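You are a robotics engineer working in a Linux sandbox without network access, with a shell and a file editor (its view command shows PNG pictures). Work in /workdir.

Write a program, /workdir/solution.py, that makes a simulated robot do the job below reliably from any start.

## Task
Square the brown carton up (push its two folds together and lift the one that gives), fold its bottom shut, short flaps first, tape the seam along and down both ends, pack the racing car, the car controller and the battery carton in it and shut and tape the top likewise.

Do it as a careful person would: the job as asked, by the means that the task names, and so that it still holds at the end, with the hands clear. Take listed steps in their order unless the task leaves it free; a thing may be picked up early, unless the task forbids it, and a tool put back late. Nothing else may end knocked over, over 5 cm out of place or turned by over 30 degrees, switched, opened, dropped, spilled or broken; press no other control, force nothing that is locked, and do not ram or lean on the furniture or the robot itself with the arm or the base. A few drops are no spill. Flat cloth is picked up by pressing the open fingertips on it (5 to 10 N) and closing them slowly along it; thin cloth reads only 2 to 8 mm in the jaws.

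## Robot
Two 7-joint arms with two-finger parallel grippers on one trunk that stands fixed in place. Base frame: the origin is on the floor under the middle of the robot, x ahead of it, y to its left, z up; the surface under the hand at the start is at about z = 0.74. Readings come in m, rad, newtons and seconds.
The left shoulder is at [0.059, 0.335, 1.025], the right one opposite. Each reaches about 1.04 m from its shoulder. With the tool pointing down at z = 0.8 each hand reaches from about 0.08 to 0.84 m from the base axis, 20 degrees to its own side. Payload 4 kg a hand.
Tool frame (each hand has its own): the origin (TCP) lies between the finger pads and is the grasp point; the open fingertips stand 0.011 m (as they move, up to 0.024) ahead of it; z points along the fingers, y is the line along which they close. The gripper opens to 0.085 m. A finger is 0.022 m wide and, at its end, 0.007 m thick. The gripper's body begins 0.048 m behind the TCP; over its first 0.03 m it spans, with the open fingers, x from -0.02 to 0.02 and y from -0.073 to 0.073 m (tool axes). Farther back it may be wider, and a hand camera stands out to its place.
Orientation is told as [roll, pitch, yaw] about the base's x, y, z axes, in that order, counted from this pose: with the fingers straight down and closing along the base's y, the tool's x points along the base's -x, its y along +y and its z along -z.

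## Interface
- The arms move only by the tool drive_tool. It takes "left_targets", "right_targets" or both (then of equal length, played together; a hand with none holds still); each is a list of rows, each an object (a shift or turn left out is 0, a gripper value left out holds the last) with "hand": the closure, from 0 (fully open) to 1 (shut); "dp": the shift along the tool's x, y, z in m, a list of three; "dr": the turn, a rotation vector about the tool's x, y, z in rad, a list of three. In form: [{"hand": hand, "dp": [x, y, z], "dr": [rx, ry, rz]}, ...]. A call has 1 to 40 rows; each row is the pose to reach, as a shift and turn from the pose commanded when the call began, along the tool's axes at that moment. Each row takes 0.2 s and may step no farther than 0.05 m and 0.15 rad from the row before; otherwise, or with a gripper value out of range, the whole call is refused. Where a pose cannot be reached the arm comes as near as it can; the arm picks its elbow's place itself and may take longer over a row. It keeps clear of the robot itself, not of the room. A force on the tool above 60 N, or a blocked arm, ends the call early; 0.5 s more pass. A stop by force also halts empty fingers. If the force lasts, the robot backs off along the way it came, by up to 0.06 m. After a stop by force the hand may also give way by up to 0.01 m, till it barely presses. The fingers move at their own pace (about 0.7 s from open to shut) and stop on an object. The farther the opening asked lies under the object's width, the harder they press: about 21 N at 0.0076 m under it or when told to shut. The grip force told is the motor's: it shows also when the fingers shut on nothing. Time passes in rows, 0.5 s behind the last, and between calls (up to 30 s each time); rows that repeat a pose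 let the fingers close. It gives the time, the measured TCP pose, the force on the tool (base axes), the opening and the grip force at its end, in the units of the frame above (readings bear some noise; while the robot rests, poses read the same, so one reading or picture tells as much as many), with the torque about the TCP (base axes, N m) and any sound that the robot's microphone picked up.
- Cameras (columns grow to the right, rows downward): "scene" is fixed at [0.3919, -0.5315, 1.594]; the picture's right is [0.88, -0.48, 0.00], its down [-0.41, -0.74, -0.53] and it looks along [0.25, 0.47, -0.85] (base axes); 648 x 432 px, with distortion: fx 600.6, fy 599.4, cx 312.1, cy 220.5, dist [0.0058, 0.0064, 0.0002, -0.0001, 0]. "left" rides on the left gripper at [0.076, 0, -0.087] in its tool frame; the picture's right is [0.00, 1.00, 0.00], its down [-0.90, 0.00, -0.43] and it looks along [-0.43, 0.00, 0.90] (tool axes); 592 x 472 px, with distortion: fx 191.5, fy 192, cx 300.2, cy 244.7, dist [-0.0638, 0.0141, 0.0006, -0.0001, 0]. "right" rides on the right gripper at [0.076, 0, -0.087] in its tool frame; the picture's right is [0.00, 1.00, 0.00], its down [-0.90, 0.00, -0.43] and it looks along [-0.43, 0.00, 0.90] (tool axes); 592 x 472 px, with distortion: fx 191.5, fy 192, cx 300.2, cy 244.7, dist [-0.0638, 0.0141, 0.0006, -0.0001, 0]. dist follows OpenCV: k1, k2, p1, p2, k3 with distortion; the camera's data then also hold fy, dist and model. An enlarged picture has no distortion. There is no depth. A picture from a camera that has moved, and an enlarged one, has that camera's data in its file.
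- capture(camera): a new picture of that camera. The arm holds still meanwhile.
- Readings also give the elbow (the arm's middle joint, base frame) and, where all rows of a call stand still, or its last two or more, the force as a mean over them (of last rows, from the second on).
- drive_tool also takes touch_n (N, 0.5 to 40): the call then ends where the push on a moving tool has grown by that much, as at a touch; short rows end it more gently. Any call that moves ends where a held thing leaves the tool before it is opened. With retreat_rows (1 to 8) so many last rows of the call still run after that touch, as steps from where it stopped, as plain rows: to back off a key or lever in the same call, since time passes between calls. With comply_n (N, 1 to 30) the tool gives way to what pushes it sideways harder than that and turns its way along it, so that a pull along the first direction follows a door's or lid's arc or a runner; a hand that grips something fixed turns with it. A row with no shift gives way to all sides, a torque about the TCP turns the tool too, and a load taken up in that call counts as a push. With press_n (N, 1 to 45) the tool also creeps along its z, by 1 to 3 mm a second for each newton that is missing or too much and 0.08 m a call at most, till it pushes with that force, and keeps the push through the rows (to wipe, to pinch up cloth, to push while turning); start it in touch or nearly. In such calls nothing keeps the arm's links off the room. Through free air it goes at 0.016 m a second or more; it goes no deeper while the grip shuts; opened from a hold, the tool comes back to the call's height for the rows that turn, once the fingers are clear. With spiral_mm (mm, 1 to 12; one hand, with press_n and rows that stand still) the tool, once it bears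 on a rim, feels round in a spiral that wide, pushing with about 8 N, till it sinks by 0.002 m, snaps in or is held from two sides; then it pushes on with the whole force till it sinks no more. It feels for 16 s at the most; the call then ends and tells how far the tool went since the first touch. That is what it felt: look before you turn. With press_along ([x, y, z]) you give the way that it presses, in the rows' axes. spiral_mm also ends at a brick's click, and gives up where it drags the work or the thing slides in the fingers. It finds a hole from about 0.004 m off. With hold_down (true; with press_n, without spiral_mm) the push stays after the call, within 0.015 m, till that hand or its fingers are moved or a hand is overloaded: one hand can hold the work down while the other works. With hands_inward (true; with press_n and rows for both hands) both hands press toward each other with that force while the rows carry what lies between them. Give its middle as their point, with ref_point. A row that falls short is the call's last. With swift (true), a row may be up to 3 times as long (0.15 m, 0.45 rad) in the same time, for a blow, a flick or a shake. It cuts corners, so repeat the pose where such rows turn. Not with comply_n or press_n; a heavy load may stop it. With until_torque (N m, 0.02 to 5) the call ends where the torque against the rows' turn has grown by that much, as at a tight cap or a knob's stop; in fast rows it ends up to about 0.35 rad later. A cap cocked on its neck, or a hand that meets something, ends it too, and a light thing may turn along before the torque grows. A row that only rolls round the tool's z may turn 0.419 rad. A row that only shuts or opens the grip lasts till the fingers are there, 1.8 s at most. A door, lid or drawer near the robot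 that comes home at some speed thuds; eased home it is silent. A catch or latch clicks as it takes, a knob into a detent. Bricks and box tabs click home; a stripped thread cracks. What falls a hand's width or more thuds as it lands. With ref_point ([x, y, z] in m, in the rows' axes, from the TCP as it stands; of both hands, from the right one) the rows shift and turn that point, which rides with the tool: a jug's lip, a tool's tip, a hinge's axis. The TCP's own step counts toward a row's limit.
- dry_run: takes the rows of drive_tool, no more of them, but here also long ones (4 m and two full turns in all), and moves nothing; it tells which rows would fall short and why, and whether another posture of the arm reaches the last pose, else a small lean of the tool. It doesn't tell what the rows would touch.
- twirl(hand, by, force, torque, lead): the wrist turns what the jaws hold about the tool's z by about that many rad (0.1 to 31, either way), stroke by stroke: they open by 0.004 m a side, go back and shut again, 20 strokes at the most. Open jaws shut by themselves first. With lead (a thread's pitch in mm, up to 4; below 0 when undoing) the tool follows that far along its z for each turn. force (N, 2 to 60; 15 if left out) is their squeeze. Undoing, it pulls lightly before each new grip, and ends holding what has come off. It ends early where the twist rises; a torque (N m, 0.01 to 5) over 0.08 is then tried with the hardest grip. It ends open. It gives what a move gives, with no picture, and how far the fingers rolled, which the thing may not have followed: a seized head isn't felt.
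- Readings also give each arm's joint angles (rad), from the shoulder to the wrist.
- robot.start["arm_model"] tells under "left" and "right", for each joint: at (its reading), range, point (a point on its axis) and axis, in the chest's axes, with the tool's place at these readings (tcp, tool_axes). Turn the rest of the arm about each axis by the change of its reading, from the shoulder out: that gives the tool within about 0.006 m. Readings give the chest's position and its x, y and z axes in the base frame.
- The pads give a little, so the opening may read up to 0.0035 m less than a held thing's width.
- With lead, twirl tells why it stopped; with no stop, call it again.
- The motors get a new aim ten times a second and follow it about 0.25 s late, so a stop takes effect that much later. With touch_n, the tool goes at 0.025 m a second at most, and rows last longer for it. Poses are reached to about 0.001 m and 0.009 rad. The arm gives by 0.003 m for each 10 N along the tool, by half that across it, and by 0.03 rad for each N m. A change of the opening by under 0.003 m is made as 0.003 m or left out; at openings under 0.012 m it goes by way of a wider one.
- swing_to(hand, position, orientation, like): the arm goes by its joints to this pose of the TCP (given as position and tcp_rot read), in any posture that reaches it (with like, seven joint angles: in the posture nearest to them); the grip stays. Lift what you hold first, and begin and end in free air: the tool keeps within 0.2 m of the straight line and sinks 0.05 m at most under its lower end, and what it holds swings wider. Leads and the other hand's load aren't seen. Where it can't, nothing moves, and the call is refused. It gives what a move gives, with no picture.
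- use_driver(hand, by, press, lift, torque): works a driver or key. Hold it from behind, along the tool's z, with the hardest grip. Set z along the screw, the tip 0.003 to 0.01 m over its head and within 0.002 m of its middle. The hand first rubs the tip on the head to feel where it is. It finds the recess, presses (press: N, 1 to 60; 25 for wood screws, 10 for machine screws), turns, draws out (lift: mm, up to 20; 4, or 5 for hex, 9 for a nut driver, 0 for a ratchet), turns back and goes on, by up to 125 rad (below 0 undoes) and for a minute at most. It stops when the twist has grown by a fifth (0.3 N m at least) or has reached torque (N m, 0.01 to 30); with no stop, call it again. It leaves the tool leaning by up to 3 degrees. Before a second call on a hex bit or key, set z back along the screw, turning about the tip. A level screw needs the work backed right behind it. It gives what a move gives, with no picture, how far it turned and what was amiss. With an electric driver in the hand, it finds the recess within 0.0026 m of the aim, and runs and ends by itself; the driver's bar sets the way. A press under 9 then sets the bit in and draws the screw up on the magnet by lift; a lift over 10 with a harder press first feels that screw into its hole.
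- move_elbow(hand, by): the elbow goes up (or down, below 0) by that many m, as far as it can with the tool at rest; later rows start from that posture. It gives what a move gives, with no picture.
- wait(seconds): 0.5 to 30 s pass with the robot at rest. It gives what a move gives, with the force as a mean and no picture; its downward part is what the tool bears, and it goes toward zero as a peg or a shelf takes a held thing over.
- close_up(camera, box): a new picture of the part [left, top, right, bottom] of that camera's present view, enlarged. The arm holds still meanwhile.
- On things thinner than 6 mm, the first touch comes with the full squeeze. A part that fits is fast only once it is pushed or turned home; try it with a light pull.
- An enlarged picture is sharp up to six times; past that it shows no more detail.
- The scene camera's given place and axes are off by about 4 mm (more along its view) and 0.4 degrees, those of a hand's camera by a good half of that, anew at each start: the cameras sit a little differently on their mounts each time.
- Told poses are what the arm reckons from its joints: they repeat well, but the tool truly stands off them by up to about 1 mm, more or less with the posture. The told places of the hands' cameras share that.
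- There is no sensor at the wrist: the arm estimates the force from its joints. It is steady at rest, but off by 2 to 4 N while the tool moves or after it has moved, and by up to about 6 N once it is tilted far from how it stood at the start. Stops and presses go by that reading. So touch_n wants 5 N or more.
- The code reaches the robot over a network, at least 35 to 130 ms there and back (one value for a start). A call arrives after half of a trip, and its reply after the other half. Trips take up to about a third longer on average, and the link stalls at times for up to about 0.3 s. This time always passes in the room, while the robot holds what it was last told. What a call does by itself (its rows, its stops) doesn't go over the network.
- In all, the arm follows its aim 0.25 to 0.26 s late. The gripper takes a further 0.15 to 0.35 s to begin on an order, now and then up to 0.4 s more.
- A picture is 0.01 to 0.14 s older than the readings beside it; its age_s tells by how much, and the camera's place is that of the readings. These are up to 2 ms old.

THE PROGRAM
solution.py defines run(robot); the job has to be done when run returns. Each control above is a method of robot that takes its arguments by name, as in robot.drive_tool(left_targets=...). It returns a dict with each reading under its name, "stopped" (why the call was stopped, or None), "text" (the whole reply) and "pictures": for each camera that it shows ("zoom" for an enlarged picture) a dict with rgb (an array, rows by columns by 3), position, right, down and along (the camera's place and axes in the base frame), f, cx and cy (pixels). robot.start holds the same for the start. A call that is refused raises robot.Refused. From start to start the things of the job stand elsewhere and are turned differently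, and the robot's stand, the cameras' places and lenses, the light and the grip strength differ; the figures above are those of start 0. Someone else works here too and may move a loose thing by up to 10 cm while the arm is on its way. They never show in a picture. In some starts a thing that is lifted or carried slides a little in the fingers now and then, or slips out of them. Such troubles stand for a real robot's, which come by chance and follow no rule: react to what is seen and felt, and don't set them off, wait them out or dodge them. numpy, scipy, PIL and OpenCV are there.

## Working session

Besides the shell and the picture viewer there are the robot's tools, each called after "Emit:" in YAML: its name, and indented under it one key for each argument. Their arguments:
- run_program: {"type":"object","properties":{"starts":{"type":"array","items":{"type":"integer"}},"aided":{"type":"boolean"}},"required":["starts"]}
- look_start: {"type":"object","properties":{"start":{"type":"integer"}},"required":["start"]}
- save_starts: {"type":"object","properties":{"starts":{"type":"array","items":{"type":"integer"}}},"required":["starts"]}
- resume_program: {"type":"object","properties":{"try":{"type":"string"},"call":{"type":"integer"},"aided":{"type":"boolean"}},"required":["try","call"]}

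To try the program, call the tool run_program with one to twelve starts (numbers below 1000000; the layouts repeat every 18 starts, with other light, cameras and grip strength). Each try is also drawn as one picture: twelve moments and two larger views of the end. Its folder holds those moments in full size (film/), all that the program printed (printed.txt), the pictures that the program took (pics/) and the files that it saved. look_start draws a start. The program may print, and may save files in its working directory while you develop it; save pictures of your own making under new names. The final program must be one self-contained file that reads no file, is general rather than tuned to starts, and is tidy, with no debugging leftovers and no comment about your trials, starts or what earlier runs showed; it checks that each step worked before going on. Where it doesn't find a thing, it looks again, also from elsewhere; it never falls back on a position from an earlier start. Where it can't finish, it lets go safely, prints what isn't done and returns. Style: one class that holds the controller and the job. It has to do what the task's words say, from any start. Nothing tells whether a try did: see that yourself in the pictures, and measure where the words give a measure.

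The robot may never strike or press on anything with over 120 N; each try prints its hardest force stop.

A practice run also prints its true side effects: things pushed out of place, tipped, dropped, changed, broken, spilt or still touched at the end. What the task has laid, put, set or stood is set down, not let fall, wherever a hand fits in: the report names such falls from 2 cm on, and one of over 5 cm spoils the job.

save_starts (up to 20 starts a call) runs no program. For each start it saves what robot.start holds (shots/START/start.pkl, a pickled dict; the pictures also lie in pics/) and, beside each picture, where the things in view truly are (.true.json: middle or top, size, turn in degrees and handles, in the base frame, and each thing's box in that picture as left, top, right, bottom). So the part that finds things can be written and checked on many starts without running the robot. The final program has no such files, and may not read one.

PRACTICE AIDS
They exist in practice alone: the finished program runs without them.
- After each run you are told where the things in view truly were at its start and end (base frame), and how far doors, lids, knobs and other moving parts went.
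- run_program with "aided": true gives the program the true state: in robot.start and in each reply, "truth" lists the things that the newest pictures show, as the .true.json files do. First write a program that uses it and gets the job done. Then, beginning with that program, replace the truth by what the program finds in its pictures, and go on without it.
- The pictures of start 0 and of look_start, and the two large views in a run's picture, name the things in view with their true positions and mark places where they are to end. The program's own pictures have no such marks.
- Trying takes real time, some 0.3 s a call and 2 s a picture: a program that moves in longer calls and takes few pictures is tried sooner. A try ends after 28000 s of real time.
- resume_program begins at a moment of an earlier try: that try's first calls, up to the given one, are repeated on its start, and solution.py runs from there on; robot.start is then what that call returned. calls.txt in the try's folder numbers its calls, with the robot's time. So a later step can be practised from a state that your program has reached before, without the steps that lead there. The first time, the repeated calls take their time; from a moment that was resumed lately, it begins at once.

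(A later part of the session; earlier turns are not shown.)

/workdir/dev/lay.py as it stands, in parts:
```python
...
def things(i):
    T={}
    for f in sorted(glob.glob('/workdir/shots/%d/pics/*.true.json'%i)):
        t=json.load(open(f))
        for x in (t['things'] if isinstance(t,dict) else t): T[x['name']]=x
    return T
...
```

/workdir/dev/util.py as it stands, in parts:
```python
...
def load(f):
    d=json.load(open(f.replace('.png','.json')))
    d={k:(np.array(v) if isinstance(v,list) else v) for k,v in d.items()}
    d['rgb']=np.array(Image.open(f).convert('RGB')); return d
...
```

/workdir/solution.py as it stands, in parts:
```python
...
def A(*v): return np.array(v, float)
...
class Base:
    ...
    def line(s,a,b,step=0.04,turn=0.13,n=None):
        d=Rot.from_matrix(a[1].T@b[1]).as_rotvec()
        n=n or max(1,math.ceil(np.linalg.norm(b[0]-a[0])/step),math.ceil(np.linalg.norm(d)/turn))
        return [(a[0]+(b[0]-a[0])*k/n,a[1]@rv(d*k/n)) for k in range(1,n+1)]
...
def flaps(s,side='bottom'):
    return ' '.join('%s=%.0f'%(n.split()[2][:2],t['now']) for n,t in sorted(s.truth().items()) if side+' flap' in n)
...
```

View /workdir/tmp/o.png

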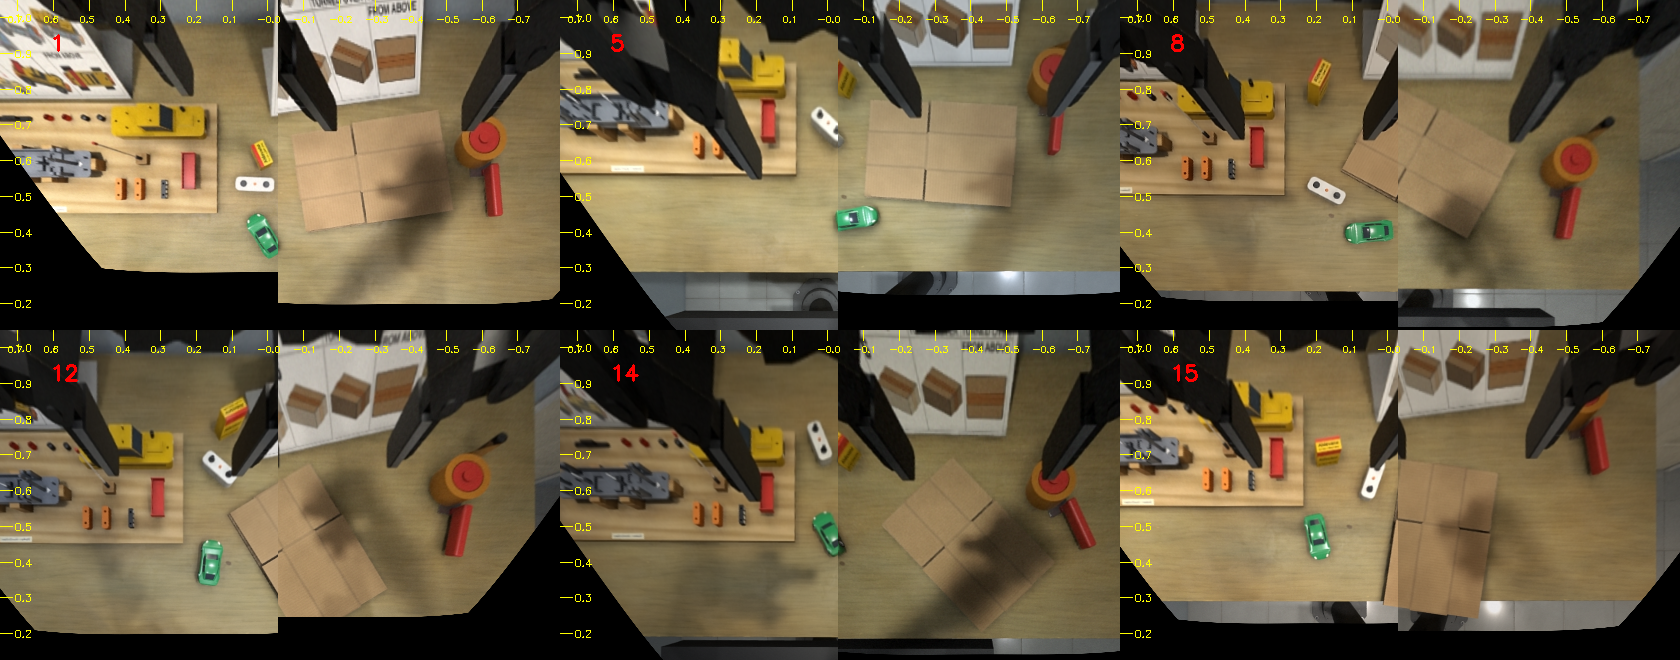

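```bash
cd /workdir
mkdir -p src; cat > src/a_head.py <<'EOF'
"""Make up a carton, pack it and tape it shut with a two-armed robot.

Lengths are in metres and angles in degrees. A pose is (position, axes). The carton's own
axes are s (along the seam, away from the robot), l (to the left of that) and z (up).
"""
import math
import re

import cv2
import numpy as np
from scipy.optimize import least_squares
from scipy.spatial.transform import Rotation

X, Y, Z = np.eye(3)
HANDS = ("left", "right")
TABLE = 0.74

# Gripper and arm
JAWS = 0.0853                   # full opening
FINGER = (0.011, 0.007)         # half width and thickness of a fingertip
WRIST = 0.3095                  # from the TCP back to the wrist
REACH = 0.70                    # from shoulder to wrist, with some to spare
CAMERA = np.array([0.076, 0.0, -0.087])

# Carton, from crease to crease
LONG, SHORT, DEEP, FLAP, BOARD = 0.24, 0.17, 0.101, 0.085, 0.0035
ON_FLAPS = TABLE + FLAP + DEEP / 2 + 0.0005     # height of the walls' middle, standing on open flaps
ON_BOTTOM = TABLE + DEEP / 2 + 0.002            # ... and on the taped bottom

# Where both arms can do the work: x, y and the heading of the carton's length
FLAT_PLACE = (0.47, -0.20, 90.0)
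WORK_PLACE = (0.48, -0.16, 17.0)
PARKING = [(0.375, y) for y in (0.31, 0.40, 0.49, 0.58, 0.22)]
GUN_STAND = (0.63, -0.53, 10.0)

# Goods: length, width, height, height of the fingertips on them, place (s, l) in the carton
GOODS = {
    "racing car": dict(size=(0.122, 0.055, 0.036), tips=0.008, slot=(0.040, 0.004)),
    "car controller": dict(size=(0.104, 0.038, 0.032), tips=0.006, slot=(-0.021, 0.010)),
    "battery carton": dict(size=(0.060, 0.032, 0.053), tips=0.014, slot=(-0.069, 0.0)),
}

# Tape gun, lying on its side plate: x from handle to head, z up, origin in its middle
GUN_GRIP = np.array([-0.040, -0.0175, -0.003])
GUN_HEEL = np.array([0.1415, -0.062, -0.029])
GUN_ROLLER = np.array([0.1415, -0.050, 0.0])
GUN_HUB = np.array([0.037, 0.0095, 0.029])
ROLLER_RADIUS = 0.012
GUN_SLANT = 16.0                # the pads hold more twist when they lie aslant on the handle


def sin(angle):
    return math.sin(math.radians(angle))


def cos(angle):
    return math.cos(math.radians(angle))


def wrap(angle, period=360.0):
    return (angle + period / 2) % period - period / 2


def unit(v):
    return np.asarray(v, float) / np.linalg.norm(v)


def heading(angle):
    return np.array([cos(angle), sin(angle), 0.0])


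def bearing(v):
    return math.degrees(math.atan2(v[1], v[0]))


def spin(axis, angle):
    return Rotation.from_rotvec(np.asarray(axis, float) * math.radians(angle)).as_matrix()


def axes(z, x):
    """Tool axes with the fingers along z and the camera on the side of x."""
    z = unit(z)
    x = unit(x - z * (x @ z))
    return np.column_stack([x, np.cross(z, x), z])


def leaning(toward, angle, camera):
    """Tool axes with the fingers down and the wrist leaning toward a level direction."""
    return axes(-cos(angle) * Z - sin(angle) * toward, camera)


def shifted(pose, by):
    return pose[0] + by, pose[1]


def tip_length(opening):
    """How far the fingertips stand ahead of the TCP."""
    return 0.0242 - 0.057 * (1 - math.sqrt(1 - ((opening / 2 - 0.0045) / 0.057) ** 2))


def fingertip(point, tool, push, opening=0.0, finger=0):
    """The pose in which a fingertip touches a point of a surface that it pushes along push.

    With finger = +1 or -1 only the finger on that side of the tool's y axis counts.
    """
    side = np.clip(6 * push @ tool, -1, 1)
    if finger:
        across = finger * (opening + FINGER[1]) / 2 + side[1] * FINGER[1] / 2
    else:
        across = side[1] * (opening / 2 + FINGER[1])
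    return point - tool @ np.array([side[0] * FINGER[0], across, tip_length(opening)]), tool


class Packer:
    """The controller of both arms and the job that they do."""

    def __init__(self, robot):
        self.robot = robot
        self.state = robot.start
        self.aim = {hand: self.pose(hand) for hand in HANDS}     # what the robot was last told
        self.goal = dict(self.aim)                               # what the job wants held
        self.sounds = []
        self.arms = {hand: self.arm_model(hand) for hand in HANDS}
        self.goods = {}
        self.gun_home = None
        self.gun_in_hand = None
EOF
cat > src/b_arms.py <<'EOF'

    # ------------------------------------------------------------------ readings and arm model

    def pose(self, hand):
        turn = Rotation.from_euler("xyz", self.state[hand + "_tcp_rot"]).as_matrix()
        return np.array(self.state[hand + "_position"]), turn @ np.diag([-1.0, 1.0, -1.0])

    def force(self, hand):
        return np.array(self.state[hand + "_wrist_force"])

    def opening(self, hand):
        return self.state[hand + "_grip_width"]

    def joints(self, hand):
        return np.array(self.state[hand + "_joint angles"])

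    def arm_model(self, hand):
        model = self.state["arm_model"][hand]
        chest, turn = np.array(self.state["chest position"]), np.array(self.state["chest axes"]).T
        axis = np.array([turn @ unit(a) for a in model["axis"]])
        tool = Rotation.from_matrix(turn @ np.array(model["tool_axes"]).T).as_matrix()
        return dict(at=np.array(model["at"]), range=np.array(model["range"]), axis=axis, tool=tool,
                    point=np.array(model["point"]) @ turn.T + chest, tcp=turn @ model["tcp"] + chest)

    def forward(self, hand, joints):
        """The tool's pose, and a point on each joint's axis with its direction."""
        arm = self.arms[hand]
        turns = Rotation.from_rotvec(arm["axis"] * (joints - arm["at"])[:, None]).as_matrix()
        turn, shift, points, directions = np.eye(3), np.zeros(3), [], []
        for point, axis, own in zip(arm["point"], arm["axis"], turns):
            points.append(turn @ point + shift)
            directions.append(turn @ axis)
            shift = shift + turn @ (point - own @ point)
            turn = turn @ own
        return turn @ arm["tcp"] + shift, turn @ arm["tool"], np.array(points), np.array(directions)

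    def inverse(self, hand, pose, joints):
        """Joint angles near the given ones for a pose, and by how much they miss it."""
        low, high = (self.arms[hand]["range"] + [0.04, -0.04]).T
        for _ in range(30):
            position, tool, points, directions = self.forward(hand, joints)
            error = np.r_[pose[0] - position, 0.3 * Rotation.from_matrix(pose[1] @ tool.T).as_rotvec()]
            miss = np.linalg.norm(error)
            if miss < 3e-4:
                break
            jacobian = np.vstack([np.cross(directions, position - points).T, 0.3 * directions.T])
            for _ in range(2):
                damped = jacobian @ jacobian.T + (1e-4 + 0.02 * miss ** 2) * np.eye(6)
                change = jacobian.T @ np.linalg.solve(damped, error)
                jacobian[:, ((joints <= low) & (change < 0)) | ((joints >= high) & (change > 0))] = 0
            joints = np.clip(joints + change * 0.5 / max(0.5, np.abs(change).max()), low, high)
        return joints, miss

    def shortfall(self, hand, poses, joints=None):
        """The worst miss along a row of poses, and the joint angles at its end."""
        joints, worst = self.joints(hand) if joints is None else joints, 0.0
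        for pose in poses:
            joints, miss = self.inverse(hand, pose, joints)
            worst = max(worst, miss)
        return worst, joints

    def wrist_distance(self, hand, pose):
        return np.linalg.norm(pose[0] - WRIST * pose[1][:, 2] - self.arms[hand]["point"][1])

    def within_reach(self, hand, place, camera, least=0.0):
        """The pose place(tool axes) with the wrist leaning to its shoulder as far as reach asks."""
        toward = unit((self.arms[hand]["point"][1] - place(axes(-Z, camera))[0]) * [1, 1, 0])
        for angle in np.arange(least, 46, 3):
            pose = place(leaning(toward, angle, camera))
            if self.wrist_distance(hand, pose) < REACH:
                break
        return pose

    # ------------------------------------------------------------------ moving

    @staticmethod
    def between(start, end, share):
        turn = Rotation.from_matrix(start[1].T @ end[1]).as_rotvec()
        return start[0] + share * (end[0] - start[0]), start[1] @ Rotation.from_rotvec(share * turn).as_matrix()

    @staticmethod
    def rows_needed(start, end, step, turn=0.135):
        angle = Rotation.from_matrix(start[1].T @ end[1]).magnitude()
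        return max(1, math.ceil(np.linalg.norm(end[0] - start[0]) / step), math.ceil(angle / turn))

    def move(self, left=None, right=None, step=0.04, jaws=None, carrying=False, **options):
        """Drive through poses (one or a list for each hand) and return why it ended early, or None.

        jaws gives openings by hand. A hand without poses keeps its goal, and with it its push.
        The robot also stops when open fingers leave what they pressed on; only with carrying
        does that mean a loss.
        """
        paths = {hand: path if isinstance(path, list) else [self.goal[hand] if path is None else path]
                 for hand, path in zip(HANDS, (left, right))}
        ways = [{hand: path[min(i, len(path) - 1)] for hand, path in paths.items()}
                for i in range(max(map(len, paths.values())))]
        while ways:
            rows, last = [], self.aim
            for way in ways:
                count = max(self.rows_needed(last[hand], way[hand], step) for hand in HANDS)
                rows += [{hand: self.between(last[hand], way[hand], (k + 1) / count) for hand in HANDS}
                         for k in range(count)]
                last = way
            stop = self.drive(rows[:40], jaws or {}, options)
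            done = 40
            if stop:
                if carrying or "held thing" not in stop:
                    self.goal = dict(self.aim)
                    return stop
                done = min(int(re.search(r"row (\d+)", stop).group(1)), len(rows) - 1)
            ways = rows[done:]
        self.goal = dict(self.aim)
        return None

    def drive(self, rows, jaws, options):
        targets = {}
        for hand in HANDS:
            position, tool = self.aim[hand]
            grip = {"hand": float(np.clip(1 - jaws[hand] / JAWS, 0, 1))} if hand in jaws else {}
            own = [dict(grip, dp=(tool.T @ (row[hand][0] - position)).round(6).tolist(),
                        dr=Rotation.from_matrix(tool.T @ row[hand][1]).as_rotvec().round(6).tolist())
                   for row in rows]
            if grip or any(any(row["dp"] + row["dr"]) for row in own):
                targets[hand + "_targets"] = own
        if not targets:
            return None
        self.state = self.robot.drive_tool(**targets, **options)
        lines = self.state["text"].split("\n")
        self.sounds += [line for line in lines if line.startswith("heard")]
        stop = self.state["stopped"] or next((line for line in lines if "out of reach" in line), None)
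        self.aim = {hand: self.pose(hand) for hand in HANDS} if stop else rows[-1]
        return stop

    def go(self, left=None, right=None, **options):
        """A move that has to get to its end."""
        stop = self.move(left, right, **options)
        if stop:
            raise RuntimeError("a move ended early: " + stop)

    def grip(self, hand, opening):
        self.go(jaws={hand: opening})

    def lift(self, hand, by, **options):
        self.go(**{hand: shifted(self.goal[hand], by * Z)}, **options)

    @staticmethod
    def sweep(start, end, count=None, long_way=False):
        """Poses that swing the fingers the shortest way and roll about them the short or long way."""
        axis = np.cross(start[1][:, 2], end[1][:, 2])
        swing = math.degrees(math.atan2(np.linalg.norm(axis), start[1][:, 2] @ end[1][:, 2]))
        axis = axis / max(np.linalg.norm(axis), 1e-9)
        roll = bearing(((spin(axis, swing) @ start[1]).T @ end[1])[:, 0])
        roll -= math.copysign(360, roll) * long_way
        count = count or 1 + int(max(np.linalg.norm(end[0] - start[0]) / 0.039, math.hypot(swing, roll) / 7.5))
        return [(start[0] + share * (end[0] - start[0]), spin(axis, swing * share) @ start[1] @ spin(Z, roll * share))
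                for share in np.arange(1, count + 1) / count]

    def route(self, hand, end, start=None, joints=None):
        """Cost, roll direction and last joint angles of the better way to a pose."""
        start, choices = start or self.goal[hand], []
        for long_way in (False, True):
            count = len(self.sweep(start, end, None, long_way)) // 4 + 1
            miss, last = self.shortfall(hand, self.sweep(start, end, count, long_way), joints)
            choices.append((100 * max(miss - 0.001, 0) + max(abs(last[6]) - 2.7, 0) + 0.02 * long_way, long_way, last))
            if choices[0][0] < 0.02:
                break
        return min(choices, key=lambda choice: choice[0])

    def travel(self, left=None, right=None, **options):
        """Go through free air, rolling each wrist the way that its joint allows."""
        ends = {hand: end for hand, end in zip(HANDS, (left, right)) if end is not None}
        long_way = {hand: self.route(hand, end)[1] for hand, end in ends.items()}
        count = max(len(self.sweep(self.goal[hand], end, None, long_way[hand])) for hand, end in ends.items())
        return self.move(**{hand: self.sweep(self.goal[hand], end, count, long_way[hand])
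                            for hand, end in ends.items()}, **options)

    def reach(self, left=None, right=None, **options):
        """A travel that has to get to its end."""
        stop = self.travel(left, right, **options)
        if stop:
            raise RuntimeError("a move ended early: " + stop)

    def aside(self, hand):
        """The pose in which a hand waits clear of the work."""
        if hand == "left":
            return np.array([0.40, 0.22, 1.05]), axes(-Z, heading(330))
        return np.array([0.46, -0.48, 1.05]), axes(-Z, heading(0))

    def view(self, hand, eye, camera):
        """The pose that puts a hand's camera at eye, on the side of the given direction."""
        return self.within_reach(hand, lambda tool: (eye - tool @ CAMERA, tool), camera)
EOF
cat > src/d_carton.py <<'EOF'

    # ------------------------------------------------------------------ setting the carton up

    @staticmethod
    def frame(place, height):
        """The middle of a carton at a place (x, y, heading), and its s and l axes."""
        return np.array([place[0], place[1], height]), heading(place[2]), heading(place[2] + 90)

    @staticmethod
    def near(place, other, distance, angle, period=180.0):
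        return math.dist(place[:2], other[:2]) < distance and abs(wrap(place[2] - other[2], period)) < angle

    def slide_flat(self, place):
        """Press two fingertips on the flat carton and slide it toward the place where it is opened."""
        turn = float(np.clip(wrap(FLAT_PLACE[2] - place[2]), -105, 105))
        start, end = np.array([*place[:2], TABLE + 2 * BOARD]), np.array([*FLAT_PLACE[:2], TABLE + 2 * BOARD])

        def touch(hand, share, height):
            side = 1 if hand == "left" else -1
            point = start + min(1, 2 * share) * (end - start) + height * Z
            point = point + side * 0.112 * heading(90 + turn * (np.clip(1.5 * share - 0.5, 0, 1) - 0.5))
            return fingertip(point, tools[hand], -Z)

        tools = {"left": axes(-Z, Y), "right": axes(-Z, X)}
        for hand in HANDS:
            spot = touch(hand, 0, 0)[0] - tip_length(0) * Z
            tools[hand] = self.within_reach(hand, lambda tool: fingertip(spot + 0.05 * Z, tool, -Z),
                                            tools[hand][:, 0], 12 * (hand == "left"))[1]
        self.reach(*[touch(hand, 0, 0.05) for hand in HANDS], jaws={"left": 0, "right": 0})
        self.go(*[touch(hand, 0, -0.004) for hand in HANDS], step=0.012)
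        self.go(*[[touch(hand, share, -0.004) for share in np.linspace(0, 1, 25)] for hand in HANDS], step=0.02)
        self.go(*[touch(hand, 1, 0.03) for hand in HANDS], step=0.012)
        self.go(*[touch(hand, 1, 0.15) for hand in HANDS])

    def square_up(self, place):
        """Push the two folds together, lift the one that gives, and bend the sleeve past square."""
        middle, s, l = self.frame(place, TABLE)
        crease = middle - (LONG - SHORT) / 2 * s + BOARD * Z

        def backstop(angle, squeeze, rise=0.0):
            lean = np.interp(angle, [20, 70], [0, 30])
            height = 0.001 + 0.022 * sin(lean)
            along = (LONG + SHORT) / 2 - squeeze + BOARD * sin(angle) - (height - 0.001) * cos(angle) / sin(angle)
            tool = leaning(s, lean, s)
            return middle + along * s + (height + rise) * Z + tool @ [FINGER[0], 0, -tip_length(0.06)], tool

        def lifter(angle, squeeze, press=-0.005, rise=0.0):
            lean = np.interp(angle, [30, 60, 90, 150], [12, 15, 15, 8])
            tool = leaning(-s, lean, -l)
            fold = crease + SHORT * (sin(angle) * Z - cos(angle) * s)
            edge = fold - BOARD * (sin(angle) * s + cos(angle) * Z)
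            drop = edge[2] - max(fold[2] + BOARD - JAWS * sin(lean) - press, TABLE + 0.003)
            point = edge - drop * Z + (drop * min(sin(lean) / cos(lean), cos(angle) / sin(angle)) + squeeze) * s
            return point + JAWS / 2 * (cos(lean) * s + sin(lean) * Z) - tip_length(JAWS) * tool[:, 2] + rise * Z, tool

        self.reach(backstop(2, -0.014, 0.08), lifter(2, -0.014, 0, 0.08), jaws={"left": 0.06, "right": JAWS})
        self.go(backstop(2, -0.014, 0.025), lifter(2, -0.014, 0, 0.025))
        self.go(backstop(2, -0.014), lifter(2, -0.014, 0), step=0.01)
        self.go(backstop(2, 0.027), lifter(2, 0.027), step=0.008)
        angles = np.arange(4.5, 92, 2.5)
        squeezes = np.interp(angles, [7, 20, 40, 70, 90], [0.027, 0.008, 0.003, 0.001, 0])
        self.go(list(map(backstop, angles, squeezes)), list(map(lifter, angles, squeezes)))
        self.go(right=lifter(90, 0, 0.004))
        self.go(left=[shifted(self.goal["left"], 0.04 * s + 0.02 * Z), shifted(self.goal["left"], 0.12 * s + 0.2 * Z)])
        self.go(right=[lifter(angle, 0, 0.003) for angle in np.arange(92.5, 133, 2.5)])
        self.go(right=shifted(self.goal["right"], 0.096 * Z - 0.024 * s), step=0.005)
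        self.go(right=shifted(self.goal["right"], 0.06 * Z - 0.1 * s))

    def stand_up(self, place):
        """Squeeze the lying sleeve between its short walls and stand it on its top flaps."""
        middle, s, l = self.frame(place, TABLE + (SHORT + BOARD) / 2)
        there = np.array([WORK_PLACE[0], WORK_PLACE[1], ON_FLAPS]) - middle

        def hands(gap, shift, angle=0):
            poses = []
            for side in (1, -1):
                tool = axes(-side * cos(18) * s - sin(18) * l, -l)
                point, _ = fingertip(0.028 * Z + side * (LONG / 2 + BOARD + gap) * s, tool, -side * s, 0.06)
                poses.append((middle + shift + spin(s, angle) @ point, spin(s, angle) @ tool))
            return poses

        self.reach(*hands(0.06, 0.16 * Z), jaws={"left": 0.06, "right": 0.06})
        self.go(*hands(0.035, 0 * Z))
        self.go(*hands(-0.012, 0 * Z), step=0.007)
        self.go(*hands(-0.012, 0.09 * Z), step=0.02)
        ways = [hands(-0.012, 0.09 * Z + share * (there - 0.048 * Z), 90 * share) for share in np.linspace(0, 1, 19)]
        self.go(*map(list, zip(*ways)))
        self.go(*hands(-0.012, there + 0.001 * Z, 90), step=0.008)
        self.go(*hands(0.03, there, 90), step=0.007)
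        self.go(*hands(0.09, there + 0.17 * Z, 90))

    def drag_by_flap(self, place, height):
        """Pinch the upright long flap on the left and take the open carton to the work place."""
        turn = wrap(WORK_PLACE[2] - place[2] + 20, 180) - 20
        start = np.array([place[0], place[1], WORK_PLACE[2] - turn])

        def pinch(share, rise=0.0):
            middle, s, l = self.frame(start + share * (WORK_PLACE - start), height)
            return middle + (SHORT + BOARD) / 2 * l + (DEEP / 2 + FLAP - 0.012 + rise) * Z, axes(-Z, s)

        self.reach(pinch(0, 0.06), self.aside("right"), jaws={"left": 0.05})
        self.go(pinch(0), step=0.02)
        self.grip("left", 0)
        self.go([pinch(share) for share in np.linspace(0, 1, 2 + int(abs(turn) / 4))], step=0.015)
        self.grip("left", 0.04)
        self.lift("left", 0.06)

    def turn_over(self, place):
        """Squeeze the carton between its long walls and turn its taped bottom down."""
        def hands(gap, height, angle, at):
            middle, s, l = self.frame(at, height)
            poses = []
            for side in (1, -1):
                camera = spin(l, -angle) @ -Z
                slant = 24 * cos(angle)
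                tool = axes(-side * cos(slant) * l + sin(slant) * camera, camera)
                point = middle + side * (SHORT / 2 + BOARD / 2 + gap) * l
                rolled = FINGER[0] * (abs(sin(slant)) * side * l + (cos(slant) - 1) * np.sign(slant) * camera)
                poses.append((point + rolled - tip_length(0.06) * tool[:, 2], tool))
            return poses

        place, high = np.array(place), TABLE + 0.205
        self.reach(*hands(0.08, ON_FLAPS + 0.12, 0, place), jaws={"left": 0.06, "right": 0.06})
        self.go(*hands(0.03, ON_FLAPS, 0, place))
        self.go(*hands(-0.012, ON_FLAPS, 0, place), step=0.007)
        self.go(*hands(-0.012, high, 0, place), step=0.02)
        ways = [hands(-0.012, high, 180 * share, place + share * (WORK_PLACE - place)) for share in np.linspace(0, 1, 31)]
        self.go(*map(list, zip(*ways)))
        self.go(*hands(-0.012, ON_BOTTOM + 0.02, 180, WORK_PLACE), step=0.025)
        self.go(*hands(-0.012, ON_BOTTOM - 0.001, 180, WORK_PLACE), step=0.006)
        self.go(*hands(0.03, ON_BOTTOM, 180, WORK_PLACE), step=0.007)
        self.go(*hands(0.10, ON_BOTTOM + 0.2, 180, WORK_PLACE))

    # ------------------------------------------------------------------ folding

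    @staticmethod
    def on_flap(hinge, inward, radius, angle, tool, clear=0.0, opening=0.0):
        """The pose of a fingertip on the outside of a flap that is folded in by an angle.

        Open fingers straddle the flap, and the outer one pushes it.
        """
        push = cos(angle) * inward - sin(angle) * Z
        point = hinge + radius * (sin(angle) * inward + cos(angle) * Z) - (BOARD / 2 + clear) * push
        return fingertip(point, tool, push, opening, -np.sign(inward @ tool[:, 1]) if opening else 0)

    def holding_flaps(self, place, height, along, rise, lean=20):
        """The left hand's pose with a finger on each long flap."""
        middle, s, _ = self.frame(place, height)
        return fingertip(middle + along * s + ((DEEP + BOARD) / 2 + rise) * Z, leaning(-s, lean, -s), -Z, 0.05)

    def fold_flaps(self, place, height):
        """Fold the short flaps, then the long ones. The left hand ends holding them down."""
        middle, s, l = self.frame(place, height)
        short_level, long_level = middle + (DEEP / 2 - BOARD) * Z, middle + DEEP / 2 * Z

        def far(angle, clear=0.0):
            return self.on_flap(short_level + LONG / 2 * s + 0.012 * l, -s, 0.071, angle, leaning(l, 11, -l), clear, JAWS)

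        def near(angle, clear=0.0):
            tool = leaning(-s, 20, heading(place[2] - 130))
            return self.on_flap(short_level - LONG / 2 * s - 0.015 * l, s, 0.048, angle, tool, clear)

        def right(angle, clear=0.0):
            return self.on_flap(long_level - SHORT / 2 * l + 0.04 * s, l, 0.056, angle, leaning(-l, 45, -l), clear)

        def left(angle, clear=0.0):
            return self.on_flap(long_level + SHORT / 2 * l - 0.06 * s, -l, 0.0565, angle, leaning(-s, 20, -s), clear, 0.05)

        self.reach(shifted(far(0, 0.025), 0.06 * Z), shifted(near(0, 0.025), 0.08 * Z), jaws={"left": JAWS, "right": 0})
        self.go(far(0, 0.02), near(0, 0.02), step=0.025)
        angles = np.arange(-4, 91, 4.7)
        self.go([far(angle) for angle in angles], [near(min(angle * 1.15, 96)) for angle in angles])
        self.go(far(90, -0.003))
        self.go(right=[shifted(self.goal["right"], 0.04 * Z - 0.015 * s), shifted(self.goal["right"], 0.13 * Z - 0.03 * s)])
        self.go(right=[shifted(right(0, 0.05), 0.07 * Z - 0.08 * s), right(0, 0.03)])
        self.go(right=[right(angle) for angle in angles])
        self.go(right=right(90, -0.006), step=0.004)
        self.lift("left", 0.13)
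        self.reach(shifted(left(0, 0.025), 0.07 * Z), jaws={"left": 0.05})
        self.go(left(0, 0.018), step=0.025)
        self.go([left(angle) for angle in angles])
        self.go(self.holding_flaps(place, height, -0.06, -0.009), step=0.004)
        self.go(right=[shifted(self.goal["right"], 0.02 * Z), shifted(self.goal["right"], 0.1 * Z - 0.08 * l)])
EOF
cat > src/e_tape.py <<'EOF'

    # ------------------------------------------------------------------ taping

    def holding_gun(self, point, gun_axes, part):
        """The right hand's pose that puts a part of the gun at a point."""
        origin, turn = self.gun_in_hand
        tool = gun_axes @ turn.T
        return point - tool @ (origin + turn @ part), tool

    def gun_roll(self, place):
        """Poses that slide the gun from a place to its stand and tip it up on the way.

        Its head rests on the table meanwhile, since the pads can't hold it out level.
        """
        heel = np.array([place[0], place[1], TABLE - GUN_HEEL[2]]) + spin(Z, place[2]) @ GUN_HEEL
        stand = np.array([GUN_STAND[0], GUN_STAND[1], TABLE])
        poses = []
        for share in np.linspace(0, 1, 21):
            turn = spin(Z, place[2] + share * wrap(GUN_STAND[2] - place[2]))
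            tipped = spin(X, np.interp(share, [0, 0.3, 1], [0, 8, 60]))
            poses.append(self.holding_gun(heel + share * (stand - heel), turn @ tipped, GUN_HEEL))
        return poses

    def take_gun(self, place):
        turn = (np.diag([1.0, -1.0, -1.0]) @ spin(Y, GUN_SLANT)).T
        self.gun_in_hand = (-turn @ GUN_GRIP, turn)
        path = self.gun_roll(place)
        self.reach(right=shifted(path[0], 0.1 * Z), jaws={"right": 0.055})
        self.go(right=shifted(path[0], 0.05 * Z))
        self.go(right=path[0], step=0.012)
        self.grip("right", 0)
        self.go(right=[shifted(pose, 0.0005 * Z) for pose in path], carrying=True)
        self.lift("right", 0.05, step=0.02, carrying=True)

    def return_gun(self):
        path = self.gun_roll(self.gun_home)[::-1]
        self.reach(right=shifted(path[0], 0.05 * Z), carrying=True)
        self.go(right=path[0], step=0.012)
        self.go(right=path)
        self.grip("right", 0.055)
        self.lift("right", 0.15)

    def tape_seam(self, place, height):
        """Roll tape up the far wall, along the seam and down the near wall, and cut it there."""
        middle, s, l = self.frame(place, height)
        top, end = middle + (DEEP + BOARD) / 2 * Z, (LONG + BOARD) / 2

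        def gun(along, rise, angle, across=0.0):
            """The roller's axis at a point, the handle at an angle above the way of the stroke."""
            head, back = cos(angle) * s - sin(angle) * Z, sin(angle) * s + cos(angle) * Z
            gun_axes = np.column_stack([head, back, np.cross(head, back)])
            return self.holding_gun(top + along * s + rise * Z + across * l, gun_axes, GUN_ROLLER)

        def corner(side, round_by, press, angle):
            radius = ROLLER_RADIUS - press
            return gun(side * (end + radius * cos(round_by)), radius * sin(round_by), angle)

        wall = end + ROLLER_RADIUS
        self.reach(right=gun(wall + 0.02, -0.02, 80, -0.17), carrying=True)
        self.go(right=gun(wall + 0.015, -0.066, 90), carrying=True)
        self.check_gun()
        self.go(right=gun(wall - 0.011, -0.066, 90), step=0.006)
        self.note("pressed")
        self.go(right=gun(wall - 0.013, -0.002, 90), step=0.005)
        self.note("wall")
        self.go(right=[corner(1, *row, 90) for row in ((0, 0.011), (20, 0.007), (40, 0.003), (60, 0.002), (90, 0.003))])
        self.note("corner")
        self.go(right=gun(0.04, ROLLER_RADIUS - 0.003, 82), step=0.008)
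        self.note("top")
        self.go(left=[shifted(self.goal["left"], 0.04 * Z), shifted(self.goal["left"], 0.06 * Z + 0.19 * l)])
        self.go(right=[gun(0.04 - 0.125 * k, ROLLER_RADIUS - 0.003 - 0.004 * k, 82 - 40 * k) for k in np.linspace(0, 1, 16)])
        self.note("top2")
        behind = shifted(self.holding_flaps(place, height, 0.06, 0, 0), 0.02 * l)
        self.go(left=[shifted(behind, 0.05 * Z + 0.15 * l), shifted(behind, 0.03 * Z)])
        self.go(left=shifted(behind, -0.007 * Z), step=0.01)
        self.go(right=[gun(-0.085 - (end - 0.085) * k, ROLLER_RADIUS - 0.007, 42 - 14 * k) for k in np.linspace(0, 1, 7)])
        self.note("edge")
        self.go(right=[corner(-1, *row, 28) for row in ((70, 0.006), (50, 0.005), (30, 0.005), (15, 0.006), (0, 0.007))])
        self.note("corner2")
        self.go(right=gun(0.008 - wall, -0.056, 28), step=0.005)
        self.note("down")
        self.go(right=gun(0.003 - wall, -0.056, 46))
        for angle in (50, 53, 56, 59):
            self.go(right=gun(0.003 - wall, -0.056, angle))
            self.note("cut%d" % angle)
            if "snap" in self.state["text"]:
                break
        self.go(right=gun(-0.025 - wall, -0.05, angle), step=0.01)
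        self.go(left=[shifted(behind, 0.04 * Z), shifted(behind, 0.1 * Z + 0.2 * l)])
        self.go(right=[gun(-0.02 - wall, 0.03, 60), gun(-0.05, 0.04, 50, -0.16)], carrying=True)
EOF
cat > src/f_goods.py <<'EOF'

    # ------------------------------------------------------------------ the goods

    def grasps(self, name, place, across_length=False, offset=0.0):
        """Grasps on a thing, the upright ones first, each with the width between the pads."""
        size = GOODS[name]["size"]
        ways = [(0, size[1]), (90, size[0])] if size[0] < 0.07 else [(0, size[1])]
        for tilt in (0, 10, 18, 26, 34, 42):
            for turn, width in ways[across_length:]:
                for flip in (0, 180):
                    along = heading(place[2] + turn + flip)
                    for side in (1, -1) if tilt else (1,):
                        tool = leaning(side * along, tilt, along)
                        low = np.array([place[0], place[1], TABLE + GOODS[name]["tips"]]) - offset * along
                        centre = low + (FINGER[0] * sin(tilt) + tip_length(width) * cos(tilt)) * Z
                        yield (centre + side * 0.008 * sin(tilt) * along, tool), width

    def take(self, pose, width):
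        self.reach(shifted(pose, 0.08 * Z), jaws={"left": min(width + 0.028, JAWS)})
        self.go(shifted(pose, 0.045 * Z))
        self.go(pose, step=0.012)
        self.grip("left", 0)
        self.note("took")
        self.lift("left", 0.1, carrying=True)

    def set_down(self, pose, width):
        self.go(shifted(pose, 0.02 * Z), step=0.03, carrying=True)
        self.go(shifted(pose, 0.0005 * Z), step=0.006)
        self.note("set")
        self.grip("left", width + 0.008)

    def park(self, name, spot):
        place = self.find_good(name)
        for pose, width in self.grasps(name, place):
            if self.wrist_distance("left", shifted(pose, 0.1 * Z)) > REACH + 0.015 or pose[1][2, 0] < -0.35:
                continue
            cost, _, joints = self.route("left", shifted(pose, 0.1 * Z))
            if cost > 0.3:
                continue
            ends = []
            for to in (0, 180):
                turn = spin(Z, to - place[2])
                end = np.array([*spot, 0]) + turn @ (pose[0] - [*place[:2], 0]), turn @ pose[1]
                above = shifted(end, 0.1 * Z)
                price, _, last = self.route("left", above, shifted(pose, 0.1 * Z), joints)
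                ends.append((price + 100 * self.shortfall("left", [end], last)[0], to, end))
            price, to, end = min(ends, key=lambda entry: entry[0])
            if price < 0.3:
                break
        else:
            raise RuntimeError("the " + name + " is out of reach")
        self.take(pose, width)
        self.reach(shifted(end, 0.1 * Z), carrying=True)
        self.set_down(end, width + 0.01)
        self.lift("left", 0.12)
        self.goods[name] = (*spot, to)

    def pack(self, name, place):
        middle, s, l = self.frame(place, TABLE + 2 * BOARD)
        slot = GOODS[name]["slot"]
        short = GOODS[name]["size"][0] < 0.07
        offset = 0 if short else 0.022 - slot[1]
        at = self.find_good(name)
        options = [grasp for grasp in self.grasps(name, at, short, offset) if grasp[0][1][2, 2] < -0.999]
        pose, width = min(options, key=lambda grasp: self.route("left", shifted(grasp[0], 0.1 * Z))[0])
        self.take(pose, width)
        end = middle + slot[0] * s + (slot[1] + offset) * l + (pose[0][2] - TABLE) * Z, axes(-Z, s if short else -l)
        above = shifted(end, (DEEP + FLAP + 0.012) * Z)
        self.go((self.goal["left"][0] * [1, 1, 0] + above[0][2] * Z, pose[1]), carrying=True)
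        self.reach(above, carrying=True)
        self.set_down(end, width)
        self.go(above, step=0.03)
EOF
cat > src/g_job.py <<'EOF'

    # ------------------------------------------------------------------ the job

    def clear_goods(self):
        self.survey()
        for name, spot in zip(sorted(GOODS, key=lambda name: self.goods[name][0]), PARKING):
            self.park(name, spot)
        self.reach(self.aside("left"))

    def open_carton(self):
        place = self.find_carton("flat", None)
        for _ in range(3):
            if self.near(place, FLAT_PLACE, 0.025, 8, 360):
                break
            self.slide_flat(place)
            place = self.find_carton("flat", FLAT_PLACE)
        self.square_up(place)
        middle, s, _ = self.frame(place, 0)
        self.place = (*(middle + SHORT / 2 * s)[:2], place[2])

    def stand_carton(self):
        self.stand_up(self.find_carton("lying", self.place))
        self.place = (*WORK_PLACE[:2], self.place[2])

    def shut(self, height):
        shape = "standing" if height == ON_FLAPS else "open"
        place = self.find_carton(shape, self.place)
        for _ in range(3):
            if self.near(place, WORK_PLACE, 0.01, 3):
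                break
            self.drag_by_flap(place, height)
            self.reach(self.aside("left"))
            place = self.find_carton(shape, WORK_PLACE)
        self.fold_flaps(place, height)
        self.place = self.find_carton("bottom up" if height == ON_FLAPS else "shut", place)

    def tape(self, height):
        place = self.find_gun()
        self.gun_home = self.gun_home or place
        self.take_gun(place)
        self.tape_seam(self.place, height)
        self.return_gun()
        self.check_tape(height)

    def flip(self):
        self.turn_over(self.find_carton("bottom up", self.place))
        self.place = WORK_PLACE

    def pack_goods(self):
        self.reach(self.aside("left"))
        for name in GOODS:
            self.place = self.find_carton("open", self.place)
            self.reach(right=self.aside("right"))
            self.pack(name, self.place)
            self.reach(self.aside("left"))

    def steps(self):
        return [self.clear_goods, self.open_carton, self.stand_carton, lambda: self.shut(ON_FLAPS), lambda: self.tape(ON_FLAPS),
                self.flip, self.pack_goods, lambda: self.shut(ON_BOTTOM), lambda: self.tape(ON_BOTTOM),
                lambda: self.reach(self.aside("left"), self.aside("right"))]
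EOF
cat > src/c_sight.py <<'EOF'

    # ------------------------------------------------------------------ looking

    def picture(self, camera):
        return self.robot.capture(camera=camera)["pictures"][camera]

    def survey(self):
        self.reach(self.view("left", np.array([0.56, 0.10, 1.17]), heading(180)),
                   self.view("right", np.array([0.52, -0.30, 1.17]), heading(180)), jaws={"left": 0, "right": 0})
        self.see_all([self.picture(camera) for camera in ("left", "right", "scene")])

    def find_good(self, name):
        x, y, _ = self.goods[name]
        self.reach(self.view("left", np.array([x - 0.02, y, TABLE + 0.27]), heading(200)))
        return self.see_good(name, self.picture("left"))

    def find_gun(self):
        x, y, _ = self.gun_home or self.gun_seen
        self.reach(right=self.view("right", np.array([x, y, TABLE + 0.3]), heading(10)), jaws={"right": 0})
        return self.see_gun(self.picture("right"))

    def find_carton(self, shape, guess):
        guess = guess or self.carton_seen
        middle, s, l = self.frame(guess, TABLE)
        if shape == "flat":
            pose = self.view("right", middle + 0.03 * X + 0.42 * Z, X)
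        elif shape in ("lying", "standing"):
            pose = self.view("right", middle + 0.1 * X - 0.17 * Y + 0.44 * Z, X)
        elif shape == "open":
            pose = self.view("right", middle + 0.06 * X - 0.15 * Y + 0.4 * Z, X)
        else:
            pose = self.view("right", middle + 0.1 * s - 0.17 * l + (0.36 if shape == "bottom up" else 0.3) * Z, s)
        self.reach(right=pose, jaws={"right": 0})
        return self.see_carton(shape, guess, [self.picture("right")] + [self.picture("left")] * (shape in ("bottom up", "shut")))

    def check_tape(self, height):
        middle, s, l = self.frame(self.place, height + DEEP / 2)
        self.reach(self.view("left", middle - 0.2 * s + 0.03 * l + 0.2 * Z, -s), self.aside("right"), jaws={"left": 0, "right": 0})
        self.picture("left")
        self.reach(self.aside("left"), self.view("right", middle + 0.2 * s - 0.03 * l + 0.18 * Z, s))
        self.picture("right")
EOF
cat > src/dev.py <<'EOF'


import pickle
np.set_printoptions(precision=1, suppress=True, linewidth=170)
class Dev(Packer):
    log=[]; calls=0
    def picture(s,cam):
        r=s.robot.capture(camera=cam); t=r.get('truth') or []; s.T={x['name']:x for x in (t['things'] if isinstance(t,dict) else t)}
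        s.all=dict(getattr(s,'all',{}),**s.T); pic=r['pictures'][cam]
        s.log.append(dict(cam=cam,pic=pic,truth=s.T,t=r['t'],tag=getattr(s,'tag',''),pose={h:s.pose(h) for h in HANDS},w={h:s.opening(h) for h in HANDS})); return pic
    def note(s,tag):
        print('  ',tag,'t%.0f'%s.state['t'],'L',s.force('left'),'R',s.force('right'),'w %.1f %.1f'%(s.opening('left')*1e3,s.opening('right')*1e3),' '.join(x[7:] for x in s.sounds[getattr(s,'ns',0):])); s.ns=len(s.sounds)
    def drive(s,rows,jaws,options):
        stop=Packer.drive(s,rows,jaws,options)
        if stop: print('  STOP t%.1f'%s.state['t'],stop[:150 if 'held' not in stop else 45])
        return stop
    def xy(s,n): t=s.all[n]; return (t['centre'][0],t['centre'][1],t['yaw'])
    def see_all(s,pics):
        s.goods={n:s.xy(n) for n in GOODS}; s.gun_seen=s.xy('red tape gun'); s.carton_seen=s.true_carton('flat',None)
    def see_good(s,n,pic): s.log[-1]['tag']=n; return s.xy(n)
    def see_gun(s,pic): s.log[-1]['tag']='gun'; p=s.xy('red tape gun'); print('gun',p); return p
    def check_gun(s):
        s.picture('right'); s.log[-1]['tag']='inhand'; g=s.T.get('red tape gun'); p,R=s.pose('right')
        c=R.T@(np.array(g['centre'])-p); o,G=s.gun_in_hand
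        u=unit(R.T@(np.array(g['centre'])-g['handles'][0])); print('   inhand',(c-o)*1e3,'beta %.1f'%math.degrees(math.atan2(u[2],u[0])))
    def true_carton(s,shape,guess):
        T=s.all; t=T['brown carton back wall']; A=np.array
        if shape=='flat':
            ax=t['axis']; d=unit([ax[1],-ax[0],0]); c=A(t['pivot'])+0.205*d; return (c[0],c[1],bearing(d))
        a=unit(t['axis']); P=A(t['pivot']); v=A(t['centre'])-P
        d=Rotation.from_rotvec(a*0.00175/0.12).as_matrix()@unit(v-a*(v@a)); th=180-t['now']
        u=-cos(th)*d+sin(th)*np.cross(d,a); C=P+0.12*d-0.085*u; s.th=th; s.cz=C[2]
        return (C[0],C[1],guess[2]+wrap(bearing(d)-guess[2],180))
    def see_carton(s,shape,guess,pics):
        for k in range(len(pics)): s.log[-1-k]['tag']=shape
        p=s.true_carton(shape,guess)
        print(shape,'t%.0f'%s.state['t'],'%.4f %.4f %.1f'%p,'wall %.0f z %.4f'%(s.th,s.cz) if shape!='flat' else '',' '.join('%s%s=%.0f'%(n.split()[2][0],n.split()[3][0],t['now']) for n,t in sorted(s.all.items()) if 'flap' in n and abs(t['now'])>1.5))
        return p
def run(robot):
    s=Dev(robot)
    try:
        for k,v in SET.items(): setattr(s,k,v)
        for i,f in list(enumerate(s.steps()))[FIRST:LAST]:
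            print('step',i,'t%.1f'%s.state['t']); f()
    except RuntimeError as e:
        import traceback; print('FAIL',e,[(f.name,f.lineno) for f in traceback.extract_tb(e.__traceback__)][2:-1],s.joints('left'),s.joints('right')); s.picture('scene')
    finally:
        for e in s.log: e['pic']=dict(e['pic'],rgb=cv2.imencode('.png',e['pic']['rgb'])[1])
        pickle.dump(s.log,open('log.pkl','wb'))
EOF
cat > src/mk.sh <<'EOF'
#!/bin/bash
# mk.sh FIRST LAST 'SET dict'  -> dev build
cd /workdir; cat src/[a-g]_*.py src/dev.py > solution.py; echo "FIRST,LAST,SET=${1:-0},${2:-99},${3:-dict()}" >> solution.py
EOF
chmod +x src/mk.sh
cat > src/fake.py <<'EOF'
"""kinematic stand-in: python3 src/fake.py start [first last]"""
import sys,pickle,glob,json
sys.path.insert(0,'/workdir/dev')
exec(''.join(open(f).read() for f in sorted(glob.glob('/workdir/src/[a-g]_*.py'))))
from lay import things
np.set_printoptions(precision=2,suppress=True,linewidth=170)
def segdist(a,b,c,d):
    t=np.linspace(0,1,9)[:,None]; return np.linalg.norm((a+t*(b-a))[:,None]-(c+t*(d-c))[None],axis=2).min()
class Fake(Packer):
    def __init__(s,i):
        class R: start=pickle.load(open('/workdir/shots/%d/start.pkl'%i,'rb'))
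        Packer.__init__(s,R); s.state=dict(s.state); s.T=things(i); s.t=0; s.seen=set()
    def drive(s,rows,jaws,options):
        import traceback; where=[(f.name,f.lineno) for f in traceback.extract_stack() if f.name not in('drive','move','go','reach','travel','lift','<module>','<lambda>','grip')][-1]
        s.t+=0.2*len(rows)+0.65
        for r in rows:
            P={}
            for h in HANDS:
                q,m=s.inverse(h,r[h],s.joints(h)); s.state[h+'_joint angles']=q; p,R,pts,_=s.forward(h,q); P[h]=[pts[1],pts[3],pts[5],p-0.09*R[:,2]]
                wd=s.wrist_distance(h,r[h])
                if (m>0.002 or wd>0.725 or wd<0.255 or abs(q[6])>2.95 or abs(q[5])>1.98) and (where,h) not in s.seen: s.seen.add((where,h)); print('  !',where,h,'miss %.3f wrist %.3f'%(m,wd),q)
            d=min(segdist(*P['left'][i:i+2],*P['right'][j:j+2]) for i in range(3) for j in range(3))
            if d<0.125 and (where,0) not in s.seen: s.seen.add((where,0)); print('  close',where,'%.3f'%d)
        s.aim=rows[-1]; s.state['text']=''
    def picture(s,c): return None
    def note(s,t): pass
    def check_gun(s): pass
    def xy(s,n): t=s.T[n]; return (t['centre'][0],t['centre'][1],t['yaw'])
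    def see_all(s,p):
        s.goods={n:s.xy(n) for n in GOODS}; s.gun_seen=s.xy('red tape gun') if 'red tape gun' in s.T else (0.6,-0.56,20)
        t=s.T['brown carton back wall']; ax=t['axis']; d=unit([ax[1],-ax[0],0]); c=np.array(t['pivot'])+0.205*d; s.carton_seen=(c[0],c[1],bearing(d))
    def see_good(s,n,p): return s.goods[n]
    def see_gun(s,p): return s.gun_seen
    def see_carton(s,sh,g,p): return tuple(g)
if __name__=='__main__':
    last=int(sys.argv[2]) if len(sys.argv)>2 else 99
    for i in map(int,sys.argv[1].split(',')):
        s=Fake(i); print('start',i)
        for k,f in enumerate(s.steps()[:last]):
            try: f()
            except RuntimeError as e: print('FAIL',e); break
            if last>3: print('step',k,'done t%.0f'%s.t)
EOF
time python3 src/fake.py 13
```

```text
start 13
step 0 done t83
step 1 done t131
step 2 done t151
  ! ('shut', 735) left miss 0.000 wrist 0.491 [-0.45  1.08 -2.12  1.69 -2.18 -1.99  2.16]
  ! ('find_carton', 350) left miss 0.000 wrist 0.491 [-0.45  1.08 -2.12  1.69 -2.18 -1.99  2.16]
  close ('fold_flaps', 530) 0.117
  close ('fold_flaps', 531) 0.107
  close ('fold_flaps', 532) 0.116
step 3 done t214
  ! ('tape_seam', 600) right miss 0.000 wrist 0.723 [-0.48  1.28 -0.77  0.36 -0.52  2.   -1.15]
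  ! ('tape_seam', 601) right miss 0.000 wrist 0.730 [-0.37  1.39 -1.53  0.24  0.14  1.98 -1.49]
  ! ('check_tape', 355) right miss 0.000 wrist 0.543 [-1.04  1.09 -2.    1.48  1.08  1.99 -0.66]
  ! ('check_tape', 357) right miss 0.000 wrist 0.543 [-1.01  1.09 -1.99  1.48  1.08  1.99 -0.67]
  ! ('check_tape', 357) left miss 0.000 wrist 0.495 [-0.38  1.08 -2.11  1.67 -2.17 -1.98  1.85]
step 4 done t289
  ! ('turn_over', 490) right miss 0.000 wrist 0.633 [-0.75  1.81 -2.38  1.06  0.94  2.    1.16]
step 5 done t314
  ! ('pack_goods', 753) right miss 0.000 wrist 0.646 [-0.76  1.71 -2.31  0.99  0.85  2.    1.18]
  ! ('find_carton', 350) right miss 0.000 wrist 0.638 [-0.78  1.68 -2.28  1.03  0.85  1.98  1.06]
step 6 done t417
  ! ('fold_flaps', 527) right miss 0.000 wrist 0.398 [-0.57  1.21 -2.33  2.02  1.07  1.99  0.88]
  ! ('fold_flaps', 528) right miss 0.000 wrist 0.297 [-0.34  1.24 -2.43  2.35  1.05  1.98  2.17]
  ! ('fold_flaps', 530) right miss 0.000 wrist 0.267 [-0.31  1.4  -2.29  2.44  1.23  1.99  2.16]
  ! ('fold_flaps', 531) right miss 0.000 wrist 0.310 [-0.32  1.57 -2.1   2.31  1.57  2.    2.43]
  ! ('fold_flaps', 532) right miss 0.000 wrist 0.313 [-0.31  1.52 -2.15  2.3   1.5   2.    2.4 ]
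  ! ('fold_flaps', 533) right miss 0.000 wrist 0.367 [-0.44  1.36 -2.41  2.13  1.24  2.    2.62]
  ! ('fold_flaps', 534) right miss 0.200 wrist 0.583 [-0.45  1.87 -2.67  2.02  1.36  2.    3.01]
  close ('fold_flaps', 534) 0.125
  ! ('fold_flaps', 535) right miss 0.174 wrist 0.542 [-0.33  1.94 -2.62  2.08  1.48  2.    3.01]
  close ('fold_flaps', 535) 0.083
  ! ('fold_flaps', 536) right miss 0.175 wrist 0.542 [-0.33  1.95 -2.61  2.08  1.48  2.    3.01]
  close ('fold_flaps', 536) 0.079
  ! ('fold_flaps', 537) right miss 0.175 wrist 0.542 [-0.33  1.95 -2.61  2.08  1.48  2.    3.01]
  close ('fold_flaps', 537) 0.113
  ! ('fold_flaps', 538) right miss 0.175 wrist 0.542 [-0.33  1.95 -2.61  2.08  1.48  2.    3.01]
  close ('fold_flaps', 538) 0.116
  ! ('fold_flaps', 539) right miss 0.175 wrist 0.542 [-0.33  1.95 -2.61  2.08  1.48  2.    3.01]
  close ('fold_flaps', 539) 0.093
  ! ('fold_flaps', 540) right miss 0.175 wrist 0.542 [-0.33  1.95 -2.61  2.08  1.48  2.    3.01]
  close ('fold_flaps', 540) 0.036
  ! ('fold_flaps', 541) right miss 0.170 wrist 0.544 [-0.32  1.92 -2.64  2.05  1.45  2.    3.01]
  close ('fold_flaps', 541) 0.045
  close ('find_carton', 350) 0.114
step 7 done t466
step 8 done t537Traceback (most recent call last):
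  File "/workdir/src/fake.py", line 40, in <module>
    try: f()
         ~^^
  File "<string>", line 763, in <lambda>
  File "<string>", line 305, in reach
  File "<string>", line 300, in travel
  File "<string>", line 230, in move
  File "/workdir/src/fake.py", line 14, in drive
    import traceback; where=[(f.name,f.lineno) for f in traceback.extract_stack() if f.name not in('drive','move','go','reach','travel','lift','<module>','<lambda>','grip')][-1]
                            ~~~~~~~~~~~~~~~~~~~~~~~~~~~~~~~~~~~~~~~~~~~~~~~~~~~~~~~~~~~~~~~~~~~~~~~~~~~~~~~~~~~~~~~~~~~~~~~~~~~~~~~~~~~~~~~~~~~~~~~~~~~~~~~~~~~~~~~~~~~~~~~~~^^^^
IndexError: list index out of range

real	0m5.662s
user	0m4.862s
sys	0m0.215s
```

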